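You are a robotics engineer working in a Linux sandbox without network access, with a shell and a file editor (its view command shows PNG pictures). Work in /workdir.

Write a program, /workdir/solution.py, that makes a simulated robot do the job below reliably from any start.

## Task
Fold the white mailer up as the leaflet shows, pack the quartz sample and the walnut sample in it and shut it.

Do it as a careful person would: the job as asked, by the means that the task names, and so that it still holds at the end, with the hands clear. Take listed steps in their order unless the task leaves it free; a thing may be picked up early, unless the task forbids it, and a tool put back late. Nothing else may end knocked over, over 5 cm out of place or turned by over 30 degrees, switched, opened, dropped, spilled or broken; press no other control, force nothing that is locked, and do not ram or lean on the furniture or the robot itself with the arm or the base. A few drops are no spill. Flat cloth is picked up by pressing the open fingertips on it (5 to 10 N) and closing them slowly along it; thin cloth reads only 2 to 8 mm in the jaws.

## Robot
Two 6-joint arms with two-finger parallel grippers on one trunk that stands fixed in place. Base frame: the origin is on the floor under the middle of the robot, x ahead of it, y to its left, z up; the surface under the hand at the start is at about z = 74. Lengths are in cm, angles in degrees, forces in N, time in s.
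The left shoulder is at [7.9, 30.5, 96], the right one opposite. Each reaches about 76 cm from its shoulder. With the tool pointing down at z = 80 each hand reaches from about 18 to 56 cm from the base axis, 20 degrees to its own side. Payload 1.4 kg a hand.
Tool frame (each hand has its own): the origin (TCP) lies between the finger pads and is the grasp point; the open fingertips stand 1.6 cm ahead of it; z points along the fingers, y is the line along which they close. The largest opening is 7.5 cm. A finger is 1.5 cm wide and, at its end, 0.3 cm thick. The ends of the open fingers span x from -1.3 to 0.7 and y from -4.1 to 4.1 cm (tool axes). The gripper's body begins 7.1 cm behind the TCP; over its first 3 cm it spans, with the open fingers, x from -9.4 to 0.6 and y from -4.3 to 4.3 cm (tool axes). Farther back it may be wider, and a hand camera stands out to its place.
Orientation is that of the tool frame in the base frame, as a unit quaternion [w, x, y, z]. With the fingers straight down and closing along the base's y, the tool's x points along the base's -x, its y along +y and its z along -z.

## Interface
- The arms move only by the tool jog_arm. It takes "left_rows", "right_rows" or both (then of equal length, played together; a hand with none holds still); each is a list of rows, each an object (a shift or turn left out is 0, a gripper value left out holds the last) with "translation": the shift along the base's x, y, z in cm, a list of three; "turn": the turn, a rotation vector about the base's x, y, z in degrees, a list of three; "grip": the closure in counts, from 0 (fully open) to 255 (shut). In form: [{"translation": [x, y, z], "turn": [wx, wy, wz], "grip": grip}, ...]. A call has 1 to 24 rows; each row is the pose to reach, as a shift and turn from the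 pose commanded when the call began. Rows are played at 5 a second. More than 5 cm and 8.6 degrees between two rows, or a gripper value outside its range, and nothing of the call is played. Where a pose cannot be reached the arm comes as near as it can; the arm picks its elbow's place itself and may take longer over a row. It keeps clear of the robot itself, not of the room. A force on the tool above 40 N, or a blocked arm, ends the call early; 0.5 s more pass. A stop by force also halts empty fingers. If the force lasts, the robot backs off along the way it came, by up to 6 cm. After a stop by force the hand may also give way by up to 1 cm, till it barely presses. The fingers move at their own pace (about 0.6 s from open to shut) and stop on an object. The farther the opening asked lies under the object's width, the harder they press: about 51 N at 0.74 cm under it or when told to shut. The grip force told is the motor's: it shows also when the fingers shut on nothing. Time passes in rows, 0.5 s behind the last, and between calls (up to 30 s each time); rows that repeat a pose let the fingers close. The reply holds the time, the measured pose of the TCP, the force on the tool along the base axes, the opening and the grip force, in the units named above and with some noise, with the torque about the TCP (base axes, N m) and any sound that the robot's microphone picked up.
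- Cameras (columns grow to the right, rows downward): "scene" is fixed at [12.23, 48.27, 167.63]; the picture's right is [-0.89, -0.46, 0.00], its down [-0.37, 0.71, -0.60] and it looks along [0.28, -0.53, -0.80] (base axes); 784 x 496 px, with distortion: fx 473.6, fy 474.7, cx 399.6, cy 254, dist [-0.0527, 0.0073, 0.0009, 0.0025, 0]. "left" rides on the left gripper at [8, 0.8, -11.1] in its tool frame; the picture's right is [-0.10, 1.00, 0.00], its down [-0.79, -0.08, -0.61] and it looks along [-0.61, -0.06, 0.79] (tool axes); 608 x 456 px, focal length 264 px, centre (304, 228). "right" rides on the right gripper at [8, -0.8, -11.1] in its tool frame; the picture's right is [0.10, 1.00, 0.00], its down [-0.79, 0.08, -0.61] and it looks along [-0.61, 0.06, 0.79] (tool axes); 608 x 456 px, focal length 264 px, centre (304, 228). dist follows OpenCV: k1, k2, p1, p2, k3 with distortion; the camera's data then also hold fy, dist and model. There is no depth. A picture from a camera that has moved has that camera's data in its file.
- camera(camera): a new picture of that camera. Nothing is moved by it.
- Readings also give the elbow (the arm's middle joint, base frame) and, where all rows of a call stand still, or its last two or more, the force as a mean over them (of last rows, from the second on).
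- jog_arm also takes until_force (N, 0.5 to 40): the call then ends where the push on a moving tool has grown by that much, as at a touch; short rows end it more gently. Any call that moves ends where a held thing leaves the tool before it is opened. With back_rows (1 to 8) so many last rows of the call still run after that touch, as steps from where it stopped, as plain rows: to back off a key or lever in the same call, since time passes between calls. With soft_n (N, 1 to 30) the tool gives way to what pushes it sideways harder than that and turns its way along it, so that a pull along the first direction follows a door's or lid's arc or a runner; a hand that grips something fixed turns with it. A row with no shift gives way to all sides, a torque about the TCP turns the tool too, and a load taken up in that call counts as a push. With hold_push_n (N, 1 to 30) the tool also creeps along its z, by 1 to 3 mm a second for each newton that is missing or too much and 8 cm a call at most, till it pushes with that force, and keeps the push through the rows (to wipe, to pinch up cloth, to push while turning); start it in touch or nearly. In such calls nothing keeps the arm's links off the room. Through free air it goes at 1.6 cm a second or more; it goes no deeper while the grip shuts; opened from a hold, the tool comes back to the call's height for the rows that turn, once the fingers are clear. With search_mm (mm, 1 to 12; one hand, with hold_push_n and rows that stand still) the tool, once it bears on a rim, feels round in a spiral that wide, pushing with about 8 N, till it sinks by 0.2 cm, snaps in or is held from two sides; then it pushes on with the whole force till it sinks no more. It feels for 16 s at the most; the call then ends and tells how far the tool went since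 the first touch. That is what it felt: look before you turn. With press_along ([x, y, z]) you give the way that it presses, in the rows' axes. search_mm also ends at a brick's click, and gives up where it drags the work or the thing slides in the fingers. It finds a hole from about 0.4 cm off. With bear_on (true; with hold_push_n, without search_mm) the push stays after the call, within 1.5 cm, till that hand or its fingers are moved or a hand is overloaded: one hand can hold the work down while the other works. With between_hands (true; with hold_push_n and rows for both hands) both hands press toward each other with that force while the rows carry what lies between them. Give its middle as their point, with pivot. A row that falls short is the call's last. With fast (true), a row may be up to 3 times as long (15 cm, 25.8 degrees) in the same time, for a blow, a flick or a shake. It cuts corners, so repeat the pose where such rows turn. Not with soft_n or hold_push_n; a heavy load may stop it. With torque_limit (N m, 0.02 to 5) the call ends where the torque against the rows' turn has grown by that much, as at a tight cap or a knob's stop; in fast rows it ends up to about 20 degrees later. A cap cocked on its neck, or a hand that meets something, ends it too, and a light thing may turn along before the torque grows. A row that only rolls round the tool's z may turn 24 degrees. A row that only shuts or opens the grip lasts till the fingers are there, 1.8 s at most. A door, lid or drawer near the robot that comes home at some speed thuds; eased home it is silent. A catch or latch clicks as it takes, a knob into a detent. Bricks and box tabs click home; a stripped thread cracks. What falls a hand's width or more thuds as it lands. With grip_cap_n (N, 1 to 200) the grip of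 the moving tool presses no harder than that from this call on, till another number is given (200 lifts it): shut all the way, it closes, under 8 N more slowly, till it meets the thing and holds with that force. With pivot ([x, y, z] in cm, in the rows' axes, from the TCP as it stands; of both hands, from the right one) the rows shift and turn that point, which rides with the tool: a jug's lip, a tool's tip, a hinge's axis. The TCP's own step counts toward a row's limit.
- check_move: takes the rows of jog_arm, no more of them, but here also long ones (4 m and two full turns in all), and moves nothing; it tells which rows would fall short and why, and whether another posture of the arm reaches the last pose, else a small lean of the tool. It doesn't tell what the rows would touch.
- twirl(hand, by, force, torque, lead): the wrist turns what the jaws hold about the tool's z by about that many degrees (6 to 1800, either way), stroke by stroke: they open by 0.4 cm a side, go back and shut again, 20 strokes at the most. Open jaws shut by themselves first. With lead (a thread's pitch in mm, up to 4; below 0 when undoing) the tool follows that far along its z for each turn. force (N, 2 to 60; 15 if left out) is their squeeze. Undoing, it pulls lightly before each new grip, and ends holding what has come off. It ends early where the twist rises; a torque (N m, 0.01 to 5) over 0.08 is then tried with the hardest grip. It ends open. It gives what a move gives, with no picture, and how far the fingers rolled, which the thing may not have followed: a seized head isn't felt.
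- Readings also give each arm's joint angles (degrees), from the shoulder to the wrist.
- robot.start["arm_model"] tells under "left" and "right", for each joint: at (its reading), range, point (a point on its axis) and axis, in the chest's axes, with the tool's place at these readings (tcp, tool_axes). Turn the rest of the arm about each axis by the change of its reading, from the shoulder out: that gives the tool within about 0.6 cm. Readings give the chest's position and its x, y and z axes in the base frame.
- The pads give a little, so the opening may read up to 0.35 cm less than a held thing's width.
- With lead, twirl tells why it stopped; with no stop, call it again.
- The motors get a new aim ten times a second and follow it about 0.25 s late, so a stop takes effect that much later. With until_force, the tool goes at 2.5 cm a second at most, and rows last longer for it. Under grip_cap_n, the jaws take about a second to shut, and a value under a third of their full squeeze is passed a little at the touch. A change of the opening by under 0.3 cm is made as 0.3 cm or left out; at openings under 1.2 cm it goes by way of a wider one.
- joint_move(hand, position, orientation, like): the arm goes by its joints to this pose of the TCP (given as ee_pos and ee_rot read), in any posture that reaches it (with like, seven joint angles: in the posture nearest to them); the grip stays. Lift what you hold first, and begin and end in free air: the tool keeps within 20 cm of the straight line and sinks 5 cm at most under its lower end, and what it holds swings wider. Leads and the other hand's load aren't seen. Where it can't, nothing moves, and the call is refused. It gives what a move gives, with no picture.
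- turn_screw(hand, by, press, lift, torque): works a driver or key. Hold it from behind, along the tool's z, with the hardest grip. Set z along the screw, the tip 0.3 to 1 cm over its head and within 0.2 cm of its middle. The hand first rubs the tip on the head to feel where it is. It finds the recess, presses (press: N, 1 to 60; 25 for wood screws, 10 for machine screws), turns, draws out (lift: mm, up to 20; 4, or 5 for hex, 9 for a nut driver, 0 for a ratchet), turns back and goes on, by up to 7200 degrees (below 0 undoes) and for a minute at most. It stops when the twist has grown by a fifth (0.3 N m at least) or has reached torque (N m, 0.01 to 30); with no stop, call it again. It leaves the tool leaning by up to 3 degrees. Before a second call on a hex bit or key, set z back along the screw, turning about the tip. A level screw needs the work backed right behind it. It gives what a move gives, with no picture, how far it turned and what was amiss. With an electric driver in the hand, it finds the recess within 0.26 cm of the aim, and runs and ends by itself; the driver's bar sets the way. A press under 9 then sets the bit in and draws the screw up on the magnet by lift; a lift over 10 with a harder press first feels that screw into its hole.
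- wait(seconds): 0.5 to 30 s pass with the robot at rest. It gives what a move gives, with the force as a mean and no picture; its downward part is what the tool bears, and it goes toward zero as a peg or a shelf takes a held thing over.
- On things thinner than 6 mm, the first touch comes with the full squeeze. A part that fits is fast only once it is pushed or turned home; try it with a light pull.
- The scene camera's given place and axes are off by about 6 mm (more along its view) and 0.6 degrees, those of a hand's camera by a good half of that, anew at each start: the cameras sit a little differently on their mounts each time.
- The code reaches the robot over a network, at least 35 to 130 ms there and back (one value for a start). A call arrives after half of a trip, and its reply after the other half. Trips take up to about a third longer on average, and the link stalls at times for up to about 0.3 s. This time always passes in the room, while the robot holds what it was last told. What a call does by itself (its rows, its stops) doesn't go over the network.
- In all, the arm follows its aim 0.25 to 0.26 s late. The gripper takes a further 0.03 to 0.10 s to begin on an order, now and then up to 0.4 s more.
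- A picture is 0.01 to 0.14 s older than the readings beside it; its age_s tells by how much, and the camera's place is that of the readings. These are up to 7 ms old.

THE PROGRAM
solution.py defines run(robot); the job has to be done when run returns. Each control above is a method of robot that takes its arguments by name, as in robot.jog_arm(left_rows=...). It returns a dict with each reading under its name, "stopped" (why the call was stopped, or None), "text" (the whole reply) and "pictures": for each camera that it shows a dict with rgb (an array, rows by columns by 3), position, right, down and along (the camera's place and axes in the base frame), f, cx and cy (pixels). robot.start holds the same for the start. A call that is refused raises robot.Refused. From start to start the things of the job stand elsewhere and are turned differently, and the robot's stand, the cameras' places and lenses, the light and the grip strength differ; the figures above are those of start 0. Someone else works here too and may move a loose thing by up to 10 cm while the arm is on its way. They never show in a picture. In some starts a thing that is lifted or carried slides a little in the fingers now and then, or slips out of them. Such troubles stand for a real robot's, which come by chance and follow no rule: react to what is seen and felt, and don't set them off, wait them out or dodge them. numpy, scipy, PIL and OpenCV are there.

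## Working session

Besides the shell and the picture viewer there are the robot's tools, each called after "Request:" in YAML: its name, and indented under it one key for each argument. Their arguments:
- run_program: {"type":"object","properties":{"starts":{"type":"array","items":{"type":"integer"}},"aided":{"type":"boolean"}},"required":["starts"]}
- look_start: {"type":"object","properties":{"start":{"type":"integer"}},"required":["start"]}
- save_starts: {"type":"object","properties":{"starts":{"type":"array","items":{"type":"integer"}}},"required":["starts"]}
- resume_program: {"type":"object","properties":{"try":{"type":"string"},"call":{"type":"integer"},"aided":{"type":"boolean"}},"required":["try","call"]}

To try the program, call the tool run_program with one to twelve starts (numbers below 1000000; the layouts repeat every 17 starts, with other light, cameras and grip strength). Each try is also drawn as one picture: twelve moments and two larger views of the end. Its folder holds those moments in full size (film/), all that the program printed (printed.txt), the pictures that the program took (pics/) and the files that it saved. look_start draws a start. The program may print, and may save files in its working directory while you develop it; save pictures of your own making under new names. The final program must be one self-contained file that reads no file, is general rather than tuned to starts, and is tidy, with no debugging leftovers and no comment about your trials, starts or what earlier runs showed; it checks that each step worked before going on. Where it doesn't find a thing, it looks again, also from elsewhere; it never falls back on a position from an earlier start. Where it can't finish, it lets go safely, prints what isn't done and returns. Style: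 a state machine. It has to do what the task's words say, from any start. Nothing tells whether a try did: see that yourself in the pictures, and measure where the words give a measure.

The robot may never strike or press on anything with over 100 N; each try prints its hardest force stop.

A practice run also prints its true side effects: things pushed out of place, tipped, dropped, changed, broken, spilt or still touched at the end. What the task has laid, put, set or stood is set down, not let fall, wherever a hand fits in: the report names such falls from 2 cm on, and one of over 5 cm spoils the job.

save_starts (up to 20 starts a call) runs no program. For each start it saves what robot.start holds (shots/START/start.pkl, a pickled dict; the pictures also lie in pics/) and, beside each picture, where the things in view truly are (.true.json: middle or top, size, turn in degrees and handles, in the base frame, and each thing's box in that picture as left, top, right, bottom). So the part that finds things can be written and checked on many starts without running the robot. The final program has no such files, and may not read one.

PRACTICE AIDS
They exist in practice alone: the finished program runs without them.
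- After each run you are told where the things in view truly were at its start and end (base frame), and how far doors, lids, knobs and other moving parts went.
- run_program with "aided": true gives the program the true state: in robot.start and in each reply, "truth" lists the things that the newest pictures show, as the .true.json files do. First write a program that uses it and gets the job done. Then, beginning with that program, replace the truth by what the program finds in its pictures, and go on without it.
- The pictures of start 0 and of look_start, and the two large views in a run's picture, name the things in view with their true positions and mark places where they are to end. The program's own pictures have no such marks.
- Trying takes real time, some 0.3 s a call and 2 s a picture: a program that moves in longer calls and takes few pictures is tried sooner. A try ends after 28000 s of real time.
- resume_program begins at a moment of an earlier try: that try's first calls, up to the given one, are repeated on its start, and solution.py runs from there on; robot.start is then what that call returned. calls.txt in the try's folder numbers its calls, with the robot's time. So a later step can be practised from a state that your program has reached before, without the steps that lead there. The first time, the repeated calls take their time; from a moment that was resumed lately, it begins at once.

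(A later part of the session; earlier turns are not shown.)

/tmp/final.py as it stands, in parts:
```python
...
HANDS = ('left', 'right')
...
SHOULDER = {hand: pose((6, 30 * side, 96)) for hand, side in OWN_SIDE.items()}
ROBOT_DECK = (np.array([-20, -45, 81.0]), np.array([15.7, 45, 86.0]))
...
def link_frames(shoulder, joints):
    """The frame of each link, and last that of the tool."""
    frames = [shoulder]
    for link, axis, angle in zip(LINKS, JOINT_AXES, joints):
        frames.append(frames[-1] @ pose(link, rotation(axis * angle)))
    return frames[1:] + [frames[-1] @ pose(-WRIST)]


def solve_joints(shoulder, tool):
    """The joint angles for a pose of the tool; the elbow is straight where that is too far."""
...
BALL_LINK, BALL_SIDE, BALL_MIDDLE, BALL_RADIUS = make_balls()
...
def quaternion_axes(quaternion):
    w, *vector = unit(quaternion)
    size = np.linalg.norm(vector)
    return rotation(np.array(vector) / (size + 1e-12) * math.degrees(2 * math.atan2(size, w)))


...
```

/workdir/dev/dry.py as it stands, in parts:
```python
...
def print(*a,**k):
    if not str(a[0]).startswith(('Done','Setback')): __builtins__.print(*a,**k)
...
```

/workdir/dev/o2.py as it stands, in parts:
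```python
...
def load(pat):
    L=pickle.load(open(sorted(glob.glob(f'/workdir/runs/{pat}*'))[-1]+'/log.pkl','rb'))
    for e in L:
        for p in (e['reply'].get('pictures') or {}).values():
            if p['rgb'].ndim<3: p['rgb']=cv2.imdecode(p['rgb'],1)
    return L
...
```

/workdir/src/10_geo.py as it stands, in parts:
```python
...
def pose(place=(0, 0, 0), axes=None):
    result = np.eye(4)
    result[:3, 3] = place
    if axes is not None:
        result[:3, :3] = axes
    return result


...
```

```bash
cd /workdir && cat src/70_walls.py src/85_run.py src/45_room.py
```

```text
PINCH_X, PINCH_R = 1.5, 3.0
PUSH_X, PUSH_R, FORK = 2.2, 4.8, 5.0
TILT, LOW, SWING = 17, 26, 96
SKEW = turned(-Y, TIP, 11)
SPLAY = {'back': -16, 'front': -11}  # creasing a wall bends its ears back against the side flaps


class WallFolder(Slider):
    """Raises the back and front walls while a side flap points at the robot and the lid to its right."""

    def crosswise(self):
        """The stance with x away from the robot."""
        return Stance(self.mailer.level(), -1)

    @staticmethod
    def jaws_round_front(mailer, radius):
        """The left jaws' pose round the front wall, so far from its crease."""
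        at = Stance(Mailer(mailer.frames()['front']), -1)
        return at.hand((PINCH_X, -FLOOR_Y - radius, -0.6 + (radius - PINCH_R) * 0.15), (0, -68)) @ SKEW

    def tip_blank(self):
        """Press the side flap down as far beyond the bench's edge as the robot allows, so that the blank tips up."""
        at, flat = self.crosswise(), self.mailer
        pivot = at.local((self.edge, flat.centre[1], BENCH))[0]

        def tipped(tilt):
            return Mailer(turned(-Y, np.array([self.edge, 0, BENCH]), tilt) @ flat.frame, {**flat.angles, 'outer+': -7})

        def press(lever, height):
            tip = (pivot - lever + max(0.0, height - 0.7) * 0.7, 3, height)
            return at.hand(tip, (35, 22) if self.edge < 21 else (20, 24), 90)
        levers = np.linspace(1.3, min(3.7, pivot + 15.7), 12)
        self.go('left', self.jaws_round_front(tipped(TILT), 10), 4.0)
        self.go('right', press(levers[0], 2.5), SHUT)
        count = self.rig.reachable('right', [press(lever, height) for lever in levers for height in (0.7, -1.2)])
        lever = levers[max(0, count // 2 - 2)]
        self.trace(f'*lever {lever:.1f} {count}', ())
        self.confirm()
        self.holding.add('right')
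        self.rig.move({'right': [press(lever, 0.7)]}, step=0.7)
        depth = lever * math.tan(math.radians(TILT))
        for _ in range(6):
            self.rig.move({'right': [press(lever, -depth)]}, step=0.7, rest=2)
            self.observe(self.look(), guesses=[tipped(tilt) for tilt in range(4, 31, 4)])
            tilt = math.degrees(math.acos(min(1.0, self.mailer.frame[2, 2])))
            if 12.5 < tilt < 25:
                return [press(lever - 0.2, 0.7), press(lever - 0.2, 4)]
            depth = min(2.5, depth + (TILT - tilt) * lever * 0.018)
        raise Setback('the blank does not tip')

    def take_front(self):
        """Take the front wall by its faces."""
        at, flat, way_off = self.crosswise(), self.mailer, []
        if flat.angles['front'] < LOW:
            way_off = self.tip_blank()
        else:
            self.go('left', self.jaws_round_front(flat, 9), 3.0)
        self.rig.move({'left': [self.jaws_round_front(self.mailer, 9)]}, step=1)
        self.move({'left': [self.jaws_round_front(self.mailer, PINCH_R)]}, step=1)
        self.move({}, {'left': SHUT}, rest=3)
        self.trace('pinched')
        if self.rig.opening('left') < 0.1:
            raise Setback('the jaws have missed the front wall')
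        self.holding.add('left')
        if way_off:
            self.move({'right': way_off}, step=1.5)
            self.holding.discard('right')
        c, s = cos_sin(LOW)
        low = at.hand((PINCH_X, -FLOOR_Y - PINCH_R * c, 0.3 + PINCH_R * s), (0, LOW - 90)) @ SKEW
        self.move({'left': [low]}, step=1, turn=4)
        self.see_held(flat)

    def see_held(self, place):
        """Observe the blank while its front wall is held low: the stiff crease may lift the floor a little."""
        self.mailer = place.folded({'front': LOW})
        self.overlook('right', place.centre)
        lifted = place.moved(turned(X, PANELS['back'].crease, -5))
        self.observe(self.look(), {'front': (), 'back': ()},
                     [self.mailer, lifted.folded({'front': LOW - 5, 'back': place.angles['back'] + 5})])

    def start_back(self):
        """Slide the blank clear of the robot and start the back wall's crease."""
        place = Mailer.lying(max(41.5, self.edge + 8.5), 12, 182)
        self.move({'left': [self.grip_on('left')(place, LOW)]}, step=1.5, turn=4, rest=1)
        self.see_held(place)
        for _ in range(3):
            if self.mailer.angles['back'] < 40:
                self.swing_floor()
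        if self.mailer.angles['back'] < 40:
            raise Setback('the back wall has not taken its crease')

    def swing_floor(self):
        """Pin the back wall to the bench and swing the floor up about their crease."""
        grip, place, at = self.grip_on('left'), self.mailer.level().folded({'back': 0}), self.crosswise()

        def swung(angle):
            return grip(place.moved(turned(X, PANELS['back'].crease, -angle)), max(3, LOW - angle))

        def pin(height):
            return at.hand((PINCH_X, FLOOR_Y + 1.8, height), (0, 45))
        top = next((a for a in range(SWING, 80, -3) if joint_margin(self.rig.arm('left').joints(swung(a))) > 5), 80)
        self.go('right', pin(2.5 + self.mailer.angles['back'] / 20), SHUT)
        self.move({'right': [pin(-1.0)]}, step=0.8, rest=1)
        self.trace('pinned')
        self.move({'left': [swung(angle) for angle in np.linspace(0, top, 22)]})
        self.rig.wait(6)
        self.trace(f'swung {top}')
        self.move({'left': [swung(angle) for angle in np.linspace(top, 50, 8)]})
        self.move({'right': [pin(0.5), pin(1.5), withdrawn(pin(2), 22)]})
        self.move({'left': [swung(angle) for angle in np.linspace(50, 0, 10)]})
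        self.mailer = place.folded({'back': 48, 'front': LOW})
        self.observe(self.look(), {'back': (0, 20, 30, 40, 56), 'front': ()}, [self.mailer])

    def push_pose(self, wall, angle, depth, opening=SHUT):
        """A fingertip behind a wall that stands at this angle; toward the end it bears down by depth."""
        at, way = self.crosswise(), PANELS[wall].outward[1]
        y, z = behind(angle, PUSH_R, np.interp(angle, (50, 145), (0.2 if opening else 0.35, -0.35)))
        tip = (PUSH_X, way * (FLOOR_Y + y), z - depth * np.interp(angle, (130, 145), (0, 1)))
        lean = np.interp(angle, (45, 100, 120, 145), (40, 40, 50, 35) if opening else (76, 70, 58, 38))
        return by_finger(at.hand(tip, (0, way * lean)), opening, at.axes[:, 1] * way)

    def crease_wall(self, wall, push, depth):
        """Push a wall over, a little farther each time, till it springs back to just short of upright."""
        for _ in range(5):
            if self.mailer.angles[wall] > 85:
                return
            push(depth)
            self.mailer = self.mailer.folded({wall: 84})
            self.survey({'front': (), 'back': (), wall: (20, 35, 50, 62, 74, 92)})
            if self.mailer.angles[wall] < 50:
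                break
            depth += min(1.0, (87.5 - self.mailer.angles[wall]) * 0.15)
        raise Setback(f'the {wall} wall will not stay up')

    def push_back(self, depth):
        """Push the back wall over; the front wall's crease, bent meanwhile, keeps the floor down."""
        grip, place = self.grip_on('left'), self.mailer.level().moved(pose(-0.3 * Z))
        angles = np.linspace(self.mailer.angles['back'] - 4, 145, 20)
        self.go('right', withdrawn(self.push_pose('back', angles[0], 0), 2), SHUT)
        self.move({'right': [self.push_pose('back', angle, depth) for angle in angles],
                   'left': [grip(place, np.interp(angle, (90, 125), (60, LOW))) for angle in angles]})
        self.rig.wait(7)
        self.trace('held')
        self.move({'right': [self.push_pose('back', angle, depth) for angle in np.linspace(145, 70, 12)]})
        self.mailer = self.mailer.level().folded({'front': LOW})

    def raise_back(self):
        self.crease_wall('back', self.push_back, 1.4)

    def start_front(self):
        """Turn the front wall up in the jaws, and let go of it."""
        grip, place = self.grip_on('left'), self.mailer.level().moved(pose(-0.2 * Z))
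        self.park('right')
        self.move({'left': [grip(place, angle) for angle in np.linspace(LOW, 107, 18)]})
        self.rig.wait(6)
        self.move({'left': [grip(place, angle) for angle in np.linspace(107, 62, 8)]})
        self.let_go('left')
        self.mailer = self.mailer.folded({'front': 60})
        self.survey({'front': (0, 20, 40, 52), 'back': ()})
        if self.mailer.angles['front'] < 35:
            raise Setback('the front wall has not taken its crease')

    def push_front(self, depth):
        """Bring the front wall upright in the jaws, open them and push on, against a finger behind the box."""
        at, rest = self.crosswise(), self.mailer.angles['front']

        def pinch(angle):
            y, z = behind(angle, PUSH_R, 0)
            return at.hand((PUSH_X, -FLOOR_Y - y, z), (0, angle - 90))

        def foot(angle):
            return at.hand((PUSH_X, FLOOR_Y + np.interp(angle, (100, 135), (0.1, -0.5)), 1.0), (0, 58))

        def sweep(angles):
            self.move({'left': [self.push_pose('front', angle, depth, FORK) for angle in angles],
                       'right': [foot(angle) for angle in angles]})
        self.go('right', withdrawn(foot(0), 2), SHUT)
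        self.go('left', withdrawn(pinch(rest), 4), 3.0)
        self.confirm()
        self.move({'left': [pinch(rest)], 'right': [withdrawn(foot(0), 0.4)]}, step=1)
        self.move({}, {'left': SHUT}, rest=3)
        self.move({'left': [raised(pinch(angle), -0.2) for angle in np.linspace(rest, 100, 8)], 'right': [foot(0)]})
        self.trace('upright')
        widths = np.linspace(0.5, FORK, 6)
        self.move({'left': [by_finger(pinch(100), width, -at.axes[:, 1]) for width in widths]}, {'left': widths})
        self.move({'left': [self.push_pose('front', 100, 0, FORK)]}, turn=4)
        sweep(np.linspace(100, 145, 12))
        self.rig.wait(7)
        self.trace('held')
        sweep(np.linspace(145, 70, 12))
        self.move({hand: [withdrawn(self.rig.target[hand], 5)] for hand in HANDS})

    def raise_front(self):
        self.slide_box(Mailer.lying(max(41.5, self.edge + 8.5), 10.5, 182))
        self.crease_wall('front', self.push_front, 1.0)
        self.mailer = self.mailer.folded({f'{wall} ear{tag}': SPLAY[wall] for wall in SPLAY for tag in SIDES.values()})


# ------------------------------------------------------------------ the state machine

WALLS, TOP = ('back', 'front'), ('lid', 'tuck')
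EARS, WINGS = (tuple(name for name in HINGES if kind in name) for kind in ('ear', 'wing'))
DOUBLE_WALLS = tuple(side_creases(side) for side in SIDES)
TRIES = 4

State = collections.namedtuple('State', 'purpose after_success after_setback creases')
STATES = {
    'explore': State('find the things on the bench', 'clear_samples', 'explore', ()),
    'clear_samples': State('move the samples aside', 'drag_blank', 'clear_samples', ()),
    'drag_blank': State('slide the blank to the edge', 'take_front', 'drag_blank', WALLS),
    'take_front': State('take hold of the front wall', 'start_back', 'drag_blank', WALLS),
    'start_back': State('crease the back wall', 'raise_back', 'drag_blank', WALLS),
    'raise_back': State('raise the back wall', 'start_front', 'drag_blank', WALLS),
    'start_front': State('crease the front wall', 'raise_front', 'drag_blank', WALLS),
    'raise_front': State('raise the front wall', 'fold_ears', 'raise_front', WALLS),
    'fold_ears': State('fold the ears in', 'make_sides', 'fold_ears', WALLS + EARS),
    'make_sides': State('roll and lock the side walls', 'pack_samples', 'make_sides', WALLS + DOUBLE_WALLS),
    'pack_samples': State('pack the samples', 'fold_wings', 'pack_samples', ('lid',)),
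    'fold_wings': State("fold the lid's wings in", 'lower_lid', 'fold_wings', ('lid',) + WINGS),
    'lower_lid': State('crease the lid', 'crease_tuck', 'lower_lid', TOP),
    'crease_tuck': State('crease the tuck flap', 'tuck_in', 'lower_lid', TOP),
    'tuck_in': State('tuck the flap in', 'press_lid', 'lower_lid', TOP),
    'press_lid': State('shut the lid', None, 'lower_lid', TOP),
}


class Job(Closer, Dragger, Packer):
    """Works through the states; after a setback it lets go, takes stock and goes on from what it finds."""

    def release(self):
        """Set down what is carried, take the strain off both hands, open them and draw them back."""
        rig = self.rig
        for hand in HANDS:
            if self.holds_sample(hand):
                self.feel_down(hand)
            self.holding.discard(hand)
            rig.move({hand: [rig.tool(hand)]}, step=1, grip_cap_n=200)
            if rig.opening(hand) > 0.1:
                rig.move({}, {hand: min(OPEN, rig.opening(hand) + 2)}, rest=3)
        for hand in HANDS:
            if self.room(hand).clearance([rig.joints(hand)])[0] < 2:
                rig.move({hand: [withdrawn(rig.target[hand], 5)]}, step=1)

    def take_stock(self, state):
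        """See anew where the mailer lies, and how far the creases that a state works on are folded."""
        self.release()
        self.exacting = True
        if state != 'explore':
            self.survey(dict.fromkeys(STATES[state].creases, (0, 15, 30, 45, 60, 75, 90)))

    def stand_clear(self):
        for hand in HANDS:
            try:
                self.park(hand)
            except Setback:
                self.rig.move({hand: [withdrawn(self.rig.target[hand], 10)]})

    def run(self, state='explore'):
        setbacks, upset = collections.Counter(), False
        while state and setbacks[state] < TRIES:
            try:
                if upset:
                    self.take_stock(state)
                self.trace('STATE ' + state)
                getattr(self, state)()
                state, upset = STATES[state].after_success, False
            except (Setback, self.rig.robot.Refused) as setback:
                print(f'Setback while trying to {STATES[state].purpose}: {setback}.')
                self.trace(f'SETBACK {setback}')
                setbacks[state] += 1
                if setbacks[state] < TRIES:
                    state, upset = STATES[state].after_setback, True
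        if state:
            self.release()
            left = list(STATES.values())[list(STATES).index(state):]
            print('Not done: ' + '; '.join(step.purpose for step in left) + '.')
        else:
            print('Done: the mailer is folded, packed and shut.')
        self.stand_clear()


def run(robot):
    Job(robot).run()
# ------------------------------------------------------------------ keeping clear

def slab_distance(points, frame, outline, thickness):
    """About how far points are from a convex slab that lies round the x-y plane of its frame."""
    local = carry(inverse(frame), points)
    normals, bounds = half_planes(outline)
    beside = (local @ normals.T - bounds).max(-1)
    return np.hypot(np.maximum(beside, 0), np.maximum(np.abs(local[..., 2]) - thickness / 2, 0))


class Room:
    """What one arm has to keep clear of: bench, robot, mailer, samples and whatever else stands about."""

    def __init__(self, arm, opening, other_arm, mailer, samples, clutter):
        self.arm, self.opening, self.other_arm, self.clutter = arm, opening, other_arm, clutter
        self.slabs = [(frame, SAMPLE_OUTLINE, SAMPLE[2]) for frame in samples]
        if mailer:
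            self.slabs += [(frame, PANELS[name].outline, CARD) for name, frame in mailer.frames().items()]

    def clearance(self, postures, fingers=True):
        """For each set of joint angles the least gap round the arm, with or without its fingers."""
        balls = np.array([self.arm.balls(joints, self.opening) for joints in postures])
        deck = np.linalg.norm(np.maximum(np.maximum(ROBOT_DECK[0] - balls, balls - ROBOT_DECK[1]), 0), axis=-1)
        squares = (balls ** 2).sum(-1)[..., None] + (self.other_arm ** 2).sum(-1) - 2 * balls @ self.other_arm.T
        arm = (np.sqrt(np.maximum(squares, 0)) - BALL_RADIUS).min(-1)
        gaps = [balls[..., 2] - BENCH, deck - 1, arm - 2, map_value(self.clutter, balls)]
        gaps += [slab_distance(balls, *slab) for slab in self.slabs]
        return (np.min(gaps, 0) - BALL_RADIUS)[:, fingers | (BALL_SIDE == 0)].min(1)

    def passes(self, a, b, ends, gap):
        """Whether the straight way between two postures is clear; less will do close to the whole way's ends."""
        postures = np.linspace(a, b, int(joint_span(a, b) / 2) + 2)
        needed = np.min([np.minimum(gap, own - 0.3 + np.abs(postures - end).max(1) / 12) for end, own in ends], 0)
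        return bool((self.clearance(postures) >= needed).all())

    def way(self, start, goal, gap):
        """Postures that lead from start to goal clear of everything, or None."""
        ends = list(zip((start, goal), self.clearance([start, goal])))
        if self.passes(start, goal, ends, gap):
            return [start, goal]
        random = np.random.default_rng(0)
        trees = ([[start]], [[goal]])
        for attempt in range(400):
            tree, other = trees[attempt % 2], trees[1 - attempt % 2]
            branch = tree[random.integers(len(tree))]
            tool = self.arm.tool(branch[-1])
            tool[:3, 3] += (Z * random.uniform(0, 1) - tool[:3, 2] * random.uniform(0, 1)) * random.uniform(3, 14)
            stray = random.normal(size=6) * (5, 5, 3, 12, 12, 20) * min(1.0, attempt / 40)
            posture = self.arm.joints(shifted_in_place(tool, stray))
            if joint_margin(posture) < 4 or not self.passes(branch[-1], posture, ends, gap):
                continue
            tree.append(branch + [posture])
            for rest in sorted(other, key=lambda b: joint_span(posture, b[-1]))[:3]:
                if self.passes(posture, rest[-1], ends, gap):
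                    way = tree[-1] + rest[::-1]
                    return self.shortened(way[::-1] if attempt % 2 else way, ends, gap)
        return None

    def shortened(self, way, ends, gap):
        for k in range(len(way) - 2, 0, -1):
            if self.passes(way[k - 1], way[k + 1], ends, gap):
                del way[k]
        return way


def joint_span(a, b):
    return float((np.abs(a - b) * (1.5, 1.5, 1.3, 1, 0.8, 0.5)).max())


def shifted_in_place(tool, six):
    return pose(tool[:3, 3] + six[:3], rotation(six[3:]) @ tool[:3, :3])
```

```bash
cd /workdir && ls runs/072_start340001 runs/072_start340002 && cat > /tmp/q.py <<'EOF'
import pickle,sys,numpy as np
np.set_printoptions(precision=1,suppress=True,linewidth=200)
for r in ('072_start340001','072_start340002'):
    log=pickle.load(open(f'runs/{r}/log.pkl','rb'))
    print(r,len(log),type(log[0]), log[0].keys() if isinstance(log[0],dict) else '')
    for e in log:
        rep=e['reply']
        ks=[k for k in rep if 'reach' in k]
        if ks or rep.get('stopped'):
            print(e['n'],e['kind'],rep.get('stopped'),[(k,rep[k]) for k in ks])
            for h in ('left','right'):
                print('   ',h,np.array(rep[h+'_ee_pos']),np.array(rep[h+'_joint angles']),np.array(rep[h+'_elbow']),np.array(rep[h+'_contact_force']))
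EOF
python /tmp/q.py; cat runs/072_start340001/out.txt | cut -c1-200 | tail -50
```

```text
runs/072_start340001:
calls.txt
film
film.png
log.pkl
out.txt
pics
printed.txt
solution.py
state0.txt
state142.txt
state152.txt
state157.txt
state182.txt
state66.txt
state78.txt

runs/072_start340002:
calls.txt
film
film.png
log.pkl
out.txt
pics
printed.txt
solution.py
state0.txt
state159.txt
state164.txt
state66.txt
state82.txt
072_start340001 186 <class 'dict'> dict_keys(['kind', 'n', 'reply'])
143 jog_arm None [('left hand out of reach, approached as far as the arm can', "row 17 (row 17: the arm would meet the robot's body; short by 0.4 cm and 2.0 degrees)")]
    left [29.6 33.4 78.8] [-40.4  52.7   0.  111.6  64.9  28.  -70.5] [ 23.5  44.9 112. ] [-0.2 -1.8  1. ]
    right [30.5  0.9 96.1] [ 50.8  25.1   0.   77.1  67.2  79.  -38.3] [ 14.3 -19.8 119.9] [ 0.6 -0.4 -1.5]
147 jog_arm None [('left hand out of reach, approached as far as the arm can', "row 1 (row 1: the arm would meet the robot's body; short by 1.0 cm and 0.0 degrees)")]
    left [29.7 33.4 78.8] [-40.4  53.    0.  111.2  65.6  28.  -71. ] [ 23.6  45.  111.9] [-0.8 -1.   0.2]
    right [30.5  1.  96.1] [ 50.9  25.1   0.   77.1  67.2  79.  -38.3] [ 14.3 -19.7 119.9] [-0.6  0.5  0.4]
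161 check_move None [('every row is in reach', '')]
[96 t=191] seen: [33.8, 5.2, 74.2] y-73.0 t0 
[99 t=201] pressed: [33.8, 5.2, 74.2] y-73.0 t0  | l s[0.2 0 -0.4] F[-2 2 20] o0.0 | r s[0.2 -0.1 -0.5] F[-4 -2 6] o0.0
[100 t=204] short [array([2.4, -0.57, -0]), array([-2.43, -0.331, -0])]: [34.1, 7.5, 74.2] y-104.0 t0  | l s[2.4 -0.6 -0.4] F[-5 2 9] o0.0 | r s[-2.4 -0.3 -0.5] F[5 -1 10] o0.0
[101 t=206] short [array([-0.26, 0.31, -0]), array([-0.181, -0.802, -0])]: [34.4, 8.0, 74.2] y-113.0 t0  | l s[2.1 -0.3 -0.4] F[-6 0 8] o0.0 | r s[-2.6 -1.1 -0.5] F[5 1 8] o0.0
[102 t=207] short [array([-0.301, 0.221, -0]), array([0.264, -0.467, -0])]: [34.4, 8.0, 74.2] y-113.0 t0  | l s[1.8 -0 -0.4] F[0 -0 9] o0.0 | r s[-2.3 -1.6 -0.5] F[5 3 7] o0.0
      seen [34.5 7.9 74.2] y-113.6 t0  (0.94 of 513)
[108 t=215] seen: [34.4, 8.0, 74.2] y-113.0 t0 
[111 t=226] pressed: [34.4, 8.0, 74.2] y-113.0 t0  | l s[0.1 0.1 -0.4] F[-1 1 22] o0.0 | r s[-0 -0 -0.5] F[1 0 6] o0.0
[112 t=230] short [array([2.19, -0.306, -0]), array([-2.36, -0.128, -0])]: [37.2, 9.8, 74.2] y-151.0 t0  | l s[2.2 -0.3 -0.4] F[-5 2 9] o0.0 | r s[-2.4 -0.1 -0.3] F[4 -2 8] o0.0
[113 t=232] short [array([-0.181, 0.156, -0]), array([-0.243, -0.633, -0])]: [38.2, 10.0, 74.2] y-156.0 t0  | l s[2 -0.2 -0.4] F[-7 1 9] o0.0 | r s[-2.6 -0.8 -0.3] F[6 1 5] o0.0
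      seen [38.3 9.9 74.2] y-155.8 t0  (0.86 of 569)
[119 t=241] seen: [38.2, 10.0, 74.2] y-156.0 t0 
[122 t=250] pressed: [38.2, 10.0, 74.2] y-156.0 t0  | l s[0.2 0.1 -0.4] F[-1 1 14] o0.0 | r s[0 -0 -0.5] F[0 -1 5] o0.0
[123 t=254] short [array([-1.77, 1.5, -0]), array([-2.32, -0.373, -0])]: [33.2, 15.1, 74.2] y-169.0 t0  | l s[-1.8 1.5 -0.5] F[4 -3 9] o0.0 | r s[-2.3 -0.4 -0.5] F[5 0 8] o0.0
[124 t=256] short [array([-0.287, 0.0117, -0]), array([0.0871, -0.856, -0])]: [31.9, 15.9, 74.2] y-171.0 t0  | l s[-2.1 1.5 -0.5] F[3 -3 6] o0.0 | r s[-2.2 -1.2 -0.5] F[5 2 7] o0.0
[125 t=257] short [array([-0.248, 0.022, -0]), array([0.276, -0.549, -0])]: [31.8, 15.9, 74.2] y-171.0 t0  | l s[-2.3 1.5 -0.5] F[4 -3 10] o0.0 | r s[-2 -1.8 -0.5] F[4 4 5] o0.0
      seen [31.8 15.9 74.2] y-171.6 t0  (0.85 of 560)
[131 t=265] seen: [31.8, 15.9, 74.2] y-171.0 t0 
[134 t=275] pressed: [31.8, 15.9, 74.2] y-171.0 t0  | l s[0.1 0.1 -0.4] F[-2 1 21] o0.0 | r s[0.1 0 -0.5] F[-2 -1 5] o0.0
[135 t=276] short [array([-0.259, 1.48, -0]), array([-2.02, 0.289, -0])]: [31.7, 16.2, 74.2] y-172.0 t0  | l s[-0.3 1.5 -0.5] F[1 -3 12] o0.0 | r s[-2 0.3 -0.6] F[6 -0 7] o0.0
[136 t=278] short [array([-0.18, 0.507, -0]), array([-0.0729, -0.488, -0])]: [31.1, 17.0, 74.2] y-175.0 t0  | l s[-0.4 2 -0.5] F[1 -5 9] o0.0 | r s[-2.1 -0.2 -0.5] F[5 -1 7] o0.0
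      seen [31.2 16.9 74.2] y-175.1 t0  (0.84 of 541)
[142 t=286] seen: [31.1, 17.0, 74.2] y-175.0 t0 
[142 t=286 w13.7] *take_front: [31.1, 17.0, 74.2] y-175.0 t0 
SAVE 142
   ! 143  {'left hand out of reach, approached as far as the arm can': "row 17 (row 17: the arm would meet the robot's body; short by 0.4 cm and 2.0 degrees)"}
* ['take_front:1563', 'tip_blank:1541', 'go:1041', 'move:1045']
[143 t=292 w13.9] *SETBACK a move was cut short: [31.1, 17.0, 74.2] y-175.0 t0  | l s[0 0 0] F[-0 -2 1] o4.0 | r s[-0.1 0 0.2] F[1 -0 -2] o0.0
   ! 147  {'left hand out of reach, approached as far as the arm can': "row 1 (row 1: the arm would meet the robot's body; short by 1.0 cm and 0.0 degrees)"}
      seen [31.2 16.9 74.2] y-175.1 t0  (0.84 of 547)
[152 t=301] seen: [31.1, 17.0, 74.2] y-175.0 t0 
[152 t=301 w14.4] *drag_blank: [31.1, 17.0, 74.2] y-175.0 t0 
SAVE 152
      seen [31.1 17 74.2] y-175.0 t0  (0.84 of 522)
[157 t=309] seen: [31.1, 17.0, 74.2] y-175.0 t0 
[157 t=309 w14.8] *take_front: [31.1, 17.0, 74.2] y-175.0 t0 
SAVE 157
[161 t=321 w15.2] *lever 3.1 24: [31.1, 17.0, 74.2] y-175.0 t0 
      seen [31 17 74.2] y-175.0 t0  (0.83 of 331)
[164 t=321] seen: [31.1, 17.0, 74.2] y-175.0 t0 
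      seen [31.1 17 76.3] y-175.0 t9 o+=-7 (0.76 of 228)
[169 t=325] seen: [30.9, 17.0, 76.4] y-175.0 t8 o+=-8
      seen [30.7 16.9 78.2] y-174.9 t17 o+=-8 (0.76 of 219)
[173 t=328] seen: [30.4, 16.9, 78.2] y-175.0 t17 o+=-8
[176 t=335] pinched: [30.5, 16.9, 77.6] y-175.0 t15 front=20 o+=-5 | l s[0.2 0.5 -1] F[-0 0 -0] o0.21 | r s[0.5 0.1 -0.7] F[-1 -1 4] o0.0
      seen [30.9 16.7 74.9] y-176.3 t6 front=19 back=6 (0.80 of 424)
[182 t=340] seen: [30.7, 16.8, 75.0] y-176.0 t7 front=18 back=5
[182 t=340 w16.7] *start_back: [30.7, 16.8, 75.0] y-176.0 t7 front=18 back=5
SAVE 182
FAIL RuntimeError('until') ['run:2131', 't:2237']Traceback (most recent call last):
  File "/tmp/q.py", line 12, in <module>
    print('   ',h,np.array(rep[h+'_ee_pos']),np.array(rep[h+'_joint angles']),np.array(rep[h+'_elbow']),np.array(rep[h+'_contact_force']))
                           ~~~^^^^^^^^^^^^^
KeyError: 'left_ee_pos'
```

```bash
cd /workdir && cat dev/dry.py | head -150; cat dev/sweep.py; ls runs | grep 071; cat runs/071_start340001/printed.txt
```

```text
# kinematic dry run: perfect robot, observations = the program's own expectations
import sys,glob,time,traceback
for _f in sorted(glob.glob('/workdir/src/[1-8]*.py')): exec(compile(open(_f).read(),_f,'exec'))
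from scipy.spatial.transform import Rotation as Rot
class Bot:
    Refused=KeyError
    def __init__(s):
        s.T={h:pose((31,35*OWN_SIDE[h],96),np.diag([-1.,1,-1])) for h in HANDS}; s.o=dict.fromkeys(HANDS,7.5); s.n=0; s.rows=0; s.job=None; s.worst={}
        s.start=s.reply(); s.start['pictures']={c:{'rgb':np.full((9,9,3),99,'u1')} for c in CAMERAS}
    def reply(s):
        r={'stopped':None,'heard':'click, click'}
        for h in HANDS:
            q=Rot.from_matrix(s.T[h][:3,:3]).as_quat(); r[h+'_ee_pos']=s.T[h][:3,3].copy(); r[h+'_ee_rot']=q[[3,0,1,2]]; r[h+'_contact_force']=[0,0,s.n*8]
            r[h+'_opening']=max(s.o[h],4.96 if s.job and s.job.state in('clear_samples','pack_samples') and any(f.name in('pick_up','set_down') for f in traceback.extract_stack()) else .23)
        return r
    def check_move(s,**k): return {'text':''}
    def wait(s,seconds): s.n+=1; return s.reply()
    def jog_arm(s,**k):
        s.n+=1; J=s.job; T0=dict(s.T); fn=[f.name for f in traceback.extract_stack() if f.filename[-8:] not in('dry.py',) and 'src' in f.filename and f.name not in('move','jog','<genexpr>','run')]
        key='/'.join(fn[-2:]); n=len(k.get('left_rows') or k['right_rows']); s.rows+=n; assert n<=24
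        for i in range(n):
            for h in HANDS:
                if h+'_rows' in k:
                    r=k[h+'_rows'][i]; new=pose(T0[h][:3,3]+r['translation'],rotation(r['turn'])@T0[h][:3,:3]); d=apart(new,s.T[h]); assert d[0]<=5 and d[1]<=8.6 and 0<=r['grip']<=255,(key,d,r)
                    s.T[h]=new; s.o[h]=7.5*(1-r['grip']/255)
            if i%2 and i<n-1: continue
            q={h:solve_joints(SHOULDER[h],s.T[h]) for h in HANDS}; B={h:J.rig.arm(h).balls(q[h],s.o[h]) for h in HANDS}
            w=s.worst.setdefault(key,{})
            def note(a,v): w[a]=min(w.get(a,99),v)
            note('arms',(np.linalg.norm(B['left'][:,None]-B['right'],axis=2)-BALL_RADIUS-BALL_RADIUS[:,None]).min())
            for h in HANDS:
                if h+'_rows' not in k: continue
                b=B[h]; m=np.minimum(q[h]-JOINT_LOW,JOINT_HIGH-q[h]); note(h[0]+'j%d'%(m.argmin()+1),m.min()/4)
                note(h[0]+'deck',(np.linalg.norm(np.maximum(np.maximum(ROBOT_DECK[0]-b,b-ROBOT_DECK[1]),0),axis=-1)-BALL_RADIUS).min())
                note(h[0]+'bench',np.where((b[:,0]>J.edge-BALL_RADIUS)&(BALL_SIDE==0),b[:,2]-BENCH-BALL_RADIUS,9).min()+.5)
                note(h[0]+'clutter',(map_value(J.clutter,b)-BALL_RADIUS).min()+2)
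                for f in J.samples.values():
                    if 'pick_up' not in fn and 'set_down' not in fn and fn[-1] not in ('clear_samples','pack_samples'): note(h[0]+'sample',(slab_distance(b,f,SAMPLE_OUTLINE,1.8)-BALL_RADIUS).min())
        return s.reply()
def print(*a,**k):
    if not str(a[0]).startswith(('Done','Setback')): __builtins__.print(*a,**k)
class Dry(Job):
    state=''; off=np.zeros(3)
    def trace(s,tag,hands=None):
        if tag.startswith('STATE'): s.state=tag[6:]
        if tag.startswith('SETBACK'): print('  ',s.state,[f'{t.name}:{t.lineno}' for t in traceback.extract_tb(sys.exc_info()[2])][1:]); raise RuntimeError(tag)
    def look(s): s.rig.robot.n+=3; s.rig.robot.pics=getattr(s.rig.robot,'pics',0)+3; return []
    def observe(s,views,creases=None,guesses=None,span=0):
        fn=[f.name for f in traceback.extract_stack()]
        if fn[-2]=='tip_blank': s.mailer=guesses[3]
        if 'crease_wall' in fn and fn[-2]=='survey': s.mailer=s.mailer.folded({n:86 for n in('front','back') if s.mailer.angles[n]==84})
    def samples_in(s,views): return [(1,f) for f in (s.samples.values() if s.which is None else [s.samples[s.which]])]
    def pick_up(s,hand,plan): s.which=hand; return Job.pick_up(s,hand,plan)
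    def slide_box(s,goal):
        was=s.mailer; Job.slide_box(s,goal)
        s.mailer=Mailer.lying(*(goal.centre[:2]+s.off[:2]),goal.yaw+s.off[2],s.mailer.angles) if s.mailer is not was else was
def dry(edge,box,samples,off=(0,0,0),limit=.8,first='clear_samples',leaflet=(57,-15)):
    global find_blank
    bot=Bot(); J=Dry(bot); bot.job=J; J.edge=edge; J.mailer=Mailer.lying(*box); J.off=np.array(off,float); J.rig.look=lambda c:None
    find_blank=lambda v:J.mailer
    J.clutter=distance_map((GRID[...,0]>leaflet[0])&(GRID[...,1]<leaflet[1])&(GRID[...,1]>leaflet[1]-32))
    J.samples={h:pose((x,y,74.9),rotation(Z*a)) for h,(x,y,a) in zip(HANDS,samples)}; t=time.time()
    try: J.run(first)
    except RuntimeError as e: print('   STOP',e)
    print(f'edge {edge} off {off}: calls {bot.n} pics {bot.pics} rows {bot.rows} cpu {time.time()-t:.0f}', '; '.join(k+' '+','.join(f'{a}={v:.1f}' for a,v in w.items() if v<limit) for k,w in bot.worst.items() if min(w.values())<limit))
    return J
LAY={0:(23.1,(48.6,-21.3,-39),((49.8,19.7,-124),(32.3,-52.7,-122))),1:(18.4,(41.5,-7.7,-74),((37.2,21.2,24),(33.5,-48.5,-23))),2:(18.4,(53.5,13.6,126),((28.4,30.8,176),(45.6,-16.3,115))),
3:(23.4,(43.6,-1.7,-167),((47.6,28.5,165),(44.5,-50.4,-176))),4:(33.4,(48.4,-5.3,31),((44.7,41.6,-149),(47.5,-38.9,-168))),5:(23.4,(39,-6.7,-72),((59.3,19,-28),(54.1,-29.7,-100))),
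6:(23.4,(40.3,-5.1,-121),((36.6,18.6,-48),(50,-51.8,62))),7:(23.3,(42.5,-5.8,162),((38.4,25.5,172),(49.9,-42,-8))),8:(28.4,(45.5,-9.2,-124),((55.4,28,-78),(43.3,-39.7,-2))),
9:(28.4,(46,2.8,-70),((51.6,32.4,-130),(49.1,-35.9,84))),10:(18.5,(31.3,-10.9,-129),((33,28.2,170),(26.2,-50.2,-145))),11:(18.5,(38.2,-2.2,-173),((35.7,31.2,-27),(42.3,-41.6,35))),
12:(23.5,(38.3,-.4,-58),((57.8,34.8,-142),(37.7,-33,-42))),13:(28.4,(44.4,-20.4,-60),((48.6,5.9,-73),(42.7,-53.8,-155))),14:(18.5,(39.6,-15,-40),((34.7,11.8,-13),(31.5,-42.5,-55))),
15:(23.4,(44.5,-3.3,-92.3),((50.2,36.2,-170),(46.2,-32.1,-80))),16:(23.4,(49.9,-3.8,6),((33.2,24.8,-59),(42,-31.1,116)))}
def lay(n,off=(0,0,0),**k):
    e,b,s=LAY[n]; print('#',n,end=' '); return dry(e,b,s,off,leaflet=(e+41,-18),**k)
def _drag(s):
    Job.drag_blank(s); g=(s.edge+11.7,np.interp(s.edge,(21,22,32),(18,14,11))); o=s.off*(1.1/1.2,2.5/1.2,1)
    s.mailer=Mailer.lying(g[0]+o[0],g[1]+o[1],181+o[2],s.mailer.angles)
Dry.drag_blank=_drag
import sys,io,contextlib,os
os.environ['OMP_NUM_THREADS']=os.environ['OPENBLAS_NUM_THREADS']='1'
exec(open('/workdir/dev/dry.py').read())
from multiprocessing import Pool
def one(a):
    f=io.StringIO()
    with contextlib.redirect_stdout(f): lay(a[0],a[1],limit=.5)
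    return f.getvalue()
jobs=[(n,(sx*1.2,sy*1.2,sz*4)) for n in eval(sys.argv[1]) for sx,sy,sz in eval(sys.argv[2])]
with Pool(os.cpu_count()) as p:
    for r in p.imap(one,jobs): __builtins__.print(r,end='',flush=True)
071_start340001
071_start340002
071_start340003
071_start340004
071_start340007
071_start340008
071_start340009
071_start340011
071_start340012
071_start340014
071_start340015
071_start340016
Setback while trying to take hold of the front wall: a move was cut short.
Setback while trying to take hold of the front wall: a move was cut short.
Setback while trying to take hold of the front wall: a move was cut short.
Setback while trying to take hold of the front wall: a move was cut short.
Not done: take hold of the front wall; crease the back wall; raise the back wall; crease the front wall; raise the front wall; fold the ears in; roll and lock the side walls; pack the samples; fold the lid's wings in; crease the lid; crease the tuck flap; tuck the flap in; shut the lid.
```

```bash
cd /workdir && cat > dev/reach.py <<'EOF'
import pickle,sys,glob,os
for _f in sorted(glob.glob('/workdir/src/[1-5]*.py')): exec(compile(open(_f).read(),_f,'exec'))
np.set_printoptions(precision=1,suppress=True,linewidth=200)
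def read(rep,h): return pose(rep[h+'_ee_pos'],quaternion_axes(rep[h+'_ee_rot']))
def balls(h,rep):
    q=solve_joints(SHOULDER[h],read(rep,h)); fr=np.array(link_frames(SHOULDER[h],q))[BALL_LINK]
    loc=BALL_MIDDLE+np.outer(BALL_SIDE,Y)*rep[h+'_opening']/2
    return np.einsum('nij,nj->ni',fr[:,:3,:3],loc)+fr[:,:3,3],q
def deck(b): return np.linalg.norm(np.maximum(np.maximum(ROBOT_DECK[0]-b,b-ROBOT_DECK[1]),0),axis=-1)-BALL_RADIUS
if __name__=='__main__':
  for p in sorted(glob.glob(sys.argv[1])):
    try: log=pickle.load(open(p,'rb'))
    except Exception as e: print(p,'bad'); continue
    for e in log:
        rep=e['reply']
        ks=[k for k in rep if 'out of reach' in k]
        for k in ks:
            h=k.split()[0]
            if h not in HANDS: print(k); continue
            b,q=balls(h,rep); d=deck(b); i=d.argmin()
            print(p.split('/')[-2],e['n'],h,rep[k][:130],'\n     tcp',np.array(rep[h+'_ee_pos']),'q',q,'nearest',BALL_LINK[i],BALL_MIDDLE[i],b[i],round(d[i],1))
EOF
python dev/reach.py 'runs/0[67]*/log.pkl' | head -120; cat runs/072_start340002/out.txt | cut -c1-220 | tail -70
```

```text
060_start19 8 right row 2 (row 2: the arm would meet the robot's body; short by 0.3 cm and 0.0 degrees) 
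     tcp [16.8 15.4 78.2] q [65.3 60.1 51.6 69.9 19.1 64.1] nearest 6 [-0.3  0.6 -2.6] [17.9 15.8 80.6] 1.2
060_start19 30 right row 2 (row 2: the arm would meet the robot's body; short by 0.7 cm and 0.0 degrees) 
     tcp [16.8 15.5 78.2] q [65.2 59.6 52.5 69.  19.4 64.7] nearest 6 [-0.3  0.6 -2.6] [17.9 15.8 80.7] 1.2
063_start18 143 left row 1 (row 1: the arm would meet the robot's body; short by 0.4 cm and 0.0 degrees) 
     tcp [29.4 34.  78.9] q [ 41.3  54.9  94.7  83.5 -61.   73.5] nearest 6 [  8.7   0.  -12.3] [17.7 43.5 80.1] 0.0
063_start20 419 left row 14 (row 14: the arm would meet the other arm; short by 1.2 cm and 2.0 degrees) 
     tcp [42.9 -4.8 82.8] q [-42.5  33.5  93.3   8.1  -4.7   8.3] nearest 1 [0. 0. 2.] [ 8.3 27.9 97.7] 7.2
063_start23 426 right row 17 (row 17: the arm would meet the other arm; short by 0.7 cm and 1.0 degrees) 
     tcp [47.2  5.4 86.6] q [39.2 33.5 88.5  5.2  4.8  0.1] nearest 1 [0. 0. 2.] [  8.4 -28.   97.7] 7.2
066_start6 89 right row 7 (row 7: the arm would meet the other arm; short by 0.6 cm and 0.0 degrees) 
     tcp [37.2 13.3 77.6] q [53.6 44.6 92.8 -8.   2.4 -0.4] nearest 1 [0. 0. 2.] [  8.  -27.3  97.4] 6.9
072_start340001 143 left row 17 (row 17: the arm would meet the robot's body; short by 0.4 cm and 2.0 degrees) 
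     tcp [29.6 33.4 78.8] q [ 40.2  52.7  97.8  78.5 -62.1  70.4] nearest 6 [  8.7   0.  -12.3] [17.8 42.6 80. ] 0.1
072_start340001 147 left row 1 (row 1: the arm would meet the robot's body; short by 1.0 cm and 0.0 degrees) 
     tcp [29.7 33.4 78.8] q [ 40.2  53.   97.2  79.4 -62.   70.8] nearest 6 [  8.7   0.  -12.3] [17.9 42.7 80. ] 0.2
072_start340002 103 left row 6 (row 6: the arm would meet the robot's body; short by 0.3 cm and 0.0 degrees) 
     tcp [31.9 19.6 76.5] q [-19.   15.2 132.    9.8  -4.6  -1.8] nearest 6 [  8.7   0.  -12.3] [20.  24.4 84.4] 2.1
072_start340002 126 left row 3 (row 3: the arm would meet the robot's body; short by 0.5 cm and 0.0 degrees) 
     tcp [34.3 27.6 76.1] q [  0.   18.  129.2  11.5  -8.9   2.1] nearest 6 [  8.7   0.  -12.3] [21.8 29.8 84.2] 3.9
072_start340002 149 left row 1 (row 1: the arm would meet the robot's body; short by 0.4 cm and 0.0 degrees) 
     tcp [34.3 27.5 76.4] q [ -0.3  15.7 133.1   6.   -8.6   1.3] nearest 6 [  8.7   0.  -12.3] [21.3 29.6 83.7] 3.4
072_start340002 150 left row 2 (row 2: the arm would meet the robot's body; short by 0.3 cm and 0.0 degrees) 
     tcp [32.5 27.8 76.5] q [ -0.4  14.1 133.3  11.4  -7.6   1.6] nearest 6 [  8.7   0.  -12.3] [20.  29.7 84.7] 2.1
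072_start340002 181 left row 4 (row 4: the arm would meet the robot's body; short by 0.7 cm and 0.0 degrees) 
     tcp [27.1 32.8 78. ] q [ 38.1  49.6 101.2  76.6 -53.8  74.3] nearest 6 [  8.7   0.  -12.3] [17.  43.7 80.1] -0.6
[66 t=118 w5.0] *clear_samples: [53.5, 13.6, 74.1] y126.0 t0 
SAVE 66
[70 t=131] taken: [53.5, 13.6, 74.1] y126.0 t0  | l s[0.1 0 -0.1] F[-1 0 0] o4.97
*    taken q[28.5, 30.5] in[28.4 10.3 0.8] t0 w[45.6, -16.4] in[-19.6 24 0.8] t0
[72 t=136] down: [53.5, 13.6, 74.1] y126.0 t0  | l s[-0.1 0.2 -0.5] F[5 0 8] o4.96
*    down q[46.1, 49.5] in[33.4 -15.1 0.8] t0 w[45.6, -16.4] in[-19.6 24 0.8] t0
[78 t=147] taken: [53.5, 13.6, 74.1] y126.0 t0  | r s[0.1 -0 -0.1] F[-1 0 2] o4.93
*    taken q[46.1, 49.5] in[33.4 -15.1 0.8] t0 w[45.7, -16.2] in[-19.5 23.8 0.8] t0
[80 t=154] down: [53.5, 13.6, 74.1] y126.0 t0  | r s[0.1 -0.1 -0.3] F[-1 2 11] o4.93
*    down q[46.1, 49.5] in[33.4 -15.1 0.8] t0 w[29.2, -49.8] in[-37 56.9 0.8] t0
[82 t=157 w6.9] *drag_blank: [53.5, 13.6, 74.1] y126.0 t0 
SAVE 82
      seen [53.3 13.6 74.2] y126.6 t0  (0.91 of 529)
[87 t=167] seen: [53.5, 13.6, 74.1] y126.0 t0 
[90 t=177] pressed: [53.5, 13.6, 74.2] y126.0 t0  | l s[0 0.1 -0.4] F[-4 -0 10] o0.0 | r s[0 -0.1 -0.5] F[-1 0 6] o0.0
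[91 t=179] short [array([-3.69, -0.0908, -0]), array([-2.04, -1.08, -0])]: [46.0, 10.6, 74.2] y125.0 t0  | l s[-3.7 -0.1 -0.5] F[5 2 11] o0.0 | r s[-2 -1.1 -0.6] F[5 0 7] o0.0
[92 t=182] short [array([0.0823, 0.399, -0]), array([-0.315, -0.387, -0])]: [43.4, 10.5, 74.2] y128.0 t0  | l s[-3.6 0.3 -0.5] F[5 2 10] o0.0 | r s[-2.4 -1.5 -0.6] F[5 1 9] o0.0
      seen [43.1 10.5 74.2] y127.9 t0  (0.94 of 470)
[98 t=191] seen: [43.4, 10.5, 74.2] y128.0 t0 
[101 t=201] pressed: [43.4, 10.5, 74.2] y128.0 t0  | l s[0.1 -0 -0.5] F[-1 -1 7] o0.0 | r s[0.2 0 -0.5] F[-3 -3 13] o0.0
[102 t=205] short [array([-3.49, 0.36, -0]), array([2.03, 0.612, -0])]: [42.1, 12.0, 74.1] y154.0 t0  | l s[-3.5 0.4 -0.6] F[4 2 11] o0.0 | r s[2 0.6 -0.4] F[-6 -3 8] o0.0
   ! 103  {'left hand out of reach, approached as far as the arm can': "row 6 (row 6: the arm would meet the robot's body; short by 0.3 cm and 0.0 degrees)"}
[103 t=207] short [array([-0.322, 0.463, -0]), array([-0.244, -0.368, -0])]: [41.2, 12.9, 74.1] y162.0 t0  | l s[0 0 0] F[4 -0 11] o0.0 | r s[0 0 0] F[-6 -2 9] o0.0
      seen [40.8 13 74.2] y163.4 t0  (0.89 of 550)
[109 t=215] seen: [41.0, 13.0, 74.2] y163.0 t0 
[112 t=226] pressed: [41.0, 13.0, 74.2] y163.0 t0  | l s[3.5 -0.7 -0.3] F[0 1 11] o0.0 | r s[-1.7 -0.3 -0.4] F[-2 -1 16] o0.0
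[113 t=230] short [array([-0.618, 0.94, -0]), array([-3.87, 0.738, -0])]: [35.7, 17.0, 74.2] y172.0 t0  | l s[-0.6 0.9 -0.2] F[8 -4 18] o0.0 | r s[-3.9 0.7 -0.4] F[2 -5 10] o0.0
[114 t=232] short [array([0.456, -0.136, -0]), array([-1.18, -0.836, -0])]: [34.4, 18.1, 74.2] y170.0 t0  | l s[-0.2 0.8 -0.2] F[5 -2 17] o0.0 | r s[-5 -0.1 -0.5] F[6 -2 12] o0.0
      seen [33.7 18 74.2] y171.7 t0  (0.86 of 476)
[120 t=241] seen: [34.0, 18.1, 74.2] y172.0 t0 
[123 t=252] pressed: [34.0, 18.1, 74.2] y172.0 t0  | l s[3.5 -0.6 -0.3] F[1 0 25] o0.0 | r s[-1.6 -0.3 -0.4] F[-1 -2 16] o0.0
[124 t=254] short [array([-1.38, -0.133, -0]), array([-2, -0.0377, -0])]: [34.0, 18.1, 74.2] y172.0 t0  | l s[-1.4 -0.1 -0] F[6 -1 24] o0.0 | r s[-2 -0 -0.4] F[-2 -6 18] o0.0
[125 t=256] short [array([-1.32, 0.000439, -0]), array([-1.82, -0.0913, -0])]: [34.0, 18.1, 74.2] y172.0 t0  | l s[-2.7 -0.1 -0.1] F[9 1 22] o0.0 | r s[-3.8 -0.1 -0.4] F[4 -3 16] o0.0
   ! 126  {'left hand out of reach, approached as far as the arm can': "row 3 (row 3: the arm would meet the robot's body; short by 0.5 cm and 0.0 degrees)"}
[126 t=257] short [array([-1.29, 0.00507, -0]), array([-1.57, -0.154, -0])]: [34.0, 18.1, 74.2] y172.0 t0  | l s[0 0 0] F[10 0 20] o0.0 | r s[0 0 0] F[6 -4 13] o0.0
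      seen [31.7 18.2 74.2] y173.6 t0  (0.87 of 440)
[132 t=266] seen: [32.0, 18.2, 74.2] y173.0 t0 
[135 t=278] pressed: [32.0, 18.2, 74.2] y173.0 t0  | l s[6.7 -0.6 -0.2] F[2 2 30] o0.0 | r s[3.4 -0.2 -0.2] F[2 -4 25] o0.0
   ! 136 stopped in row 5 (left hand): the force on the tool passed its limit at 44 N (the readings {}
[136 t=279] short [array([3.29, -0.205, -0]), array([4.33, -0.0108, -0])]: [32.0, 18.2, 74.2] y173.0 t0  | l s[0 0 0] F[2 1 21] o0.01 | r s[0 0 0] F[3 1 5] o0.0
      seen [31.7 18.1 74.2] y173.6 t0  (0.84 of 444)
[142 t=288] seen: [32.0, 18.2, 74.2] y173.0 t0 
[145 t=298] pressed: [32.0, 18.2, 74.2] y173.0 t0  | l s[0.9 0 -0.2] F[-2 2 30] o0.0 | r s[0.1 0.1 -0.4] F[-1 -3 17] o0.0
[146 t=299] short [array([-1.83, 0.358, -0]), array([0.982, 0.476, -0])]: [32.0, 18.2, 74.2] y173.0 t0  | l s[-1.8 0.4 -0.3] F[1 0 26] o0.0 | r s[1 0.5 -0.4] F[-4 -3 15] o0.0
[147 t=301] short [array([-1.75, 0.279, -0]), array([0.927, 0.46, -0])]: [32.0, 18.2, 74.2] y173.0 t0  | l s[-3.6 0.6 -0.4] F[4 -1 15] o0.0 | r s[1.9 0.9 -0.3] F[-5 -3 15] o0.0
[148 t=302] short [array([-1.14, 0.104, -0]), array([0.846, 0.422, -0])]: [32.0, 18.2, 74.2] y173.0 t0  | l s[-4.7 0.7 -0.4] F[8 -1 12] o0.0 | r s[2.8 1.4 -0.3] F[-7 -3 12] o0.0
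   ! 149  {'left hand out of reach, approached as far as the arm can': "row 1 (row 1: the arm would meet the robot's body; short by 0.4 cm and 0.0 degrees)"}
[149 t=303] short [array([-1.09, 0.068, -0]), array([0.794, 0.399, -0])]: [32.0, 18.2, 74.2] y174.0 t0  | l s[0 0 0] F[8 -2 14] o0.0 | r s[0 0 0] F[-8 -5 12] o0.0
   ! 150  {'left hand out of reach, approached as far as the arm can': "row 2 (row 2: the arm would meet the robot's body; short by 0.3 cm and 0.0 degrees)"}
* ['drag_blank:1467', 'stroke:1506', 'move:1045']
[150 t=304 w15.0] *SETBACK a move was cut short: [31.3, 18.4, 74.1] y177.0 t0  | l s[0 0 0] F[5 -1 8] o0.0 | r s[0 0 0] F[-0 -0 -1] o0.0
      seen [30.7 18.3 74.2] y177.7 t0  (0.85 of 467)
[159 t=316] seen: [31.0, 18.4, 74.2] y178.0 t0 
[159 t=316 w15.7] *drag_blank: [31.0, 18.4, 74.2] y178.0 t0 
SAVE 159
      seen [30.8 18.3 74.2] y177.8 t0  (0.85 of 488)
[164 t=324] seen: [31.0, 18.4, 74.2] y178.0 t0 
[164 t=324 w16.0] *take_front: [31.0, 18.4, 74.2] y178.0 t0 
SAVE 164
[167 t=334 w16.3] *lever 3.2 24: [31.0, 18.4, 74.2] y178.0 t0 
      seen [30.5 18.4 74.2] y177.8 t0  (0.86 of 200)
[170 t=334] seen: [31.0, 18.4, 74.2] y178.0 t0 
      seen [30.3 18.5 76.9] y178.4 t11 o+=-7 (0.77 of 168)
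[175 t=338] seen: [30.6, 18.5, 76.9] y178.0 t11 o+=-8
      seen [30.2 18.3 78.2] y177.7 t17 o+=-7 (0.80 of 158)
[179 t=342] seen: [30.2, 18.5, 78.2] y177.0 t17 o+=-8
   ! 181  {'left hand out of reach, approached as far as the arm can': "row 4 (row 4: the arm would meet the robot's body; short by 0.7 cm and 0.0 degrees)"}
* ['take_front:1567', 'move:1045']
[181 t=346 w17.1] *SETBACK a move was cut short: [30.2, 18.5, 78.2] y177.0 t17 o+=-8 | l s[0 0 0] F[1 2 -2] o4.0 | r s[-0.8 -0.7 -0.7] F[-1 -0 4] o0.0
FAIL RuntimeError('stop') ['run:2136', 't:2242']
```

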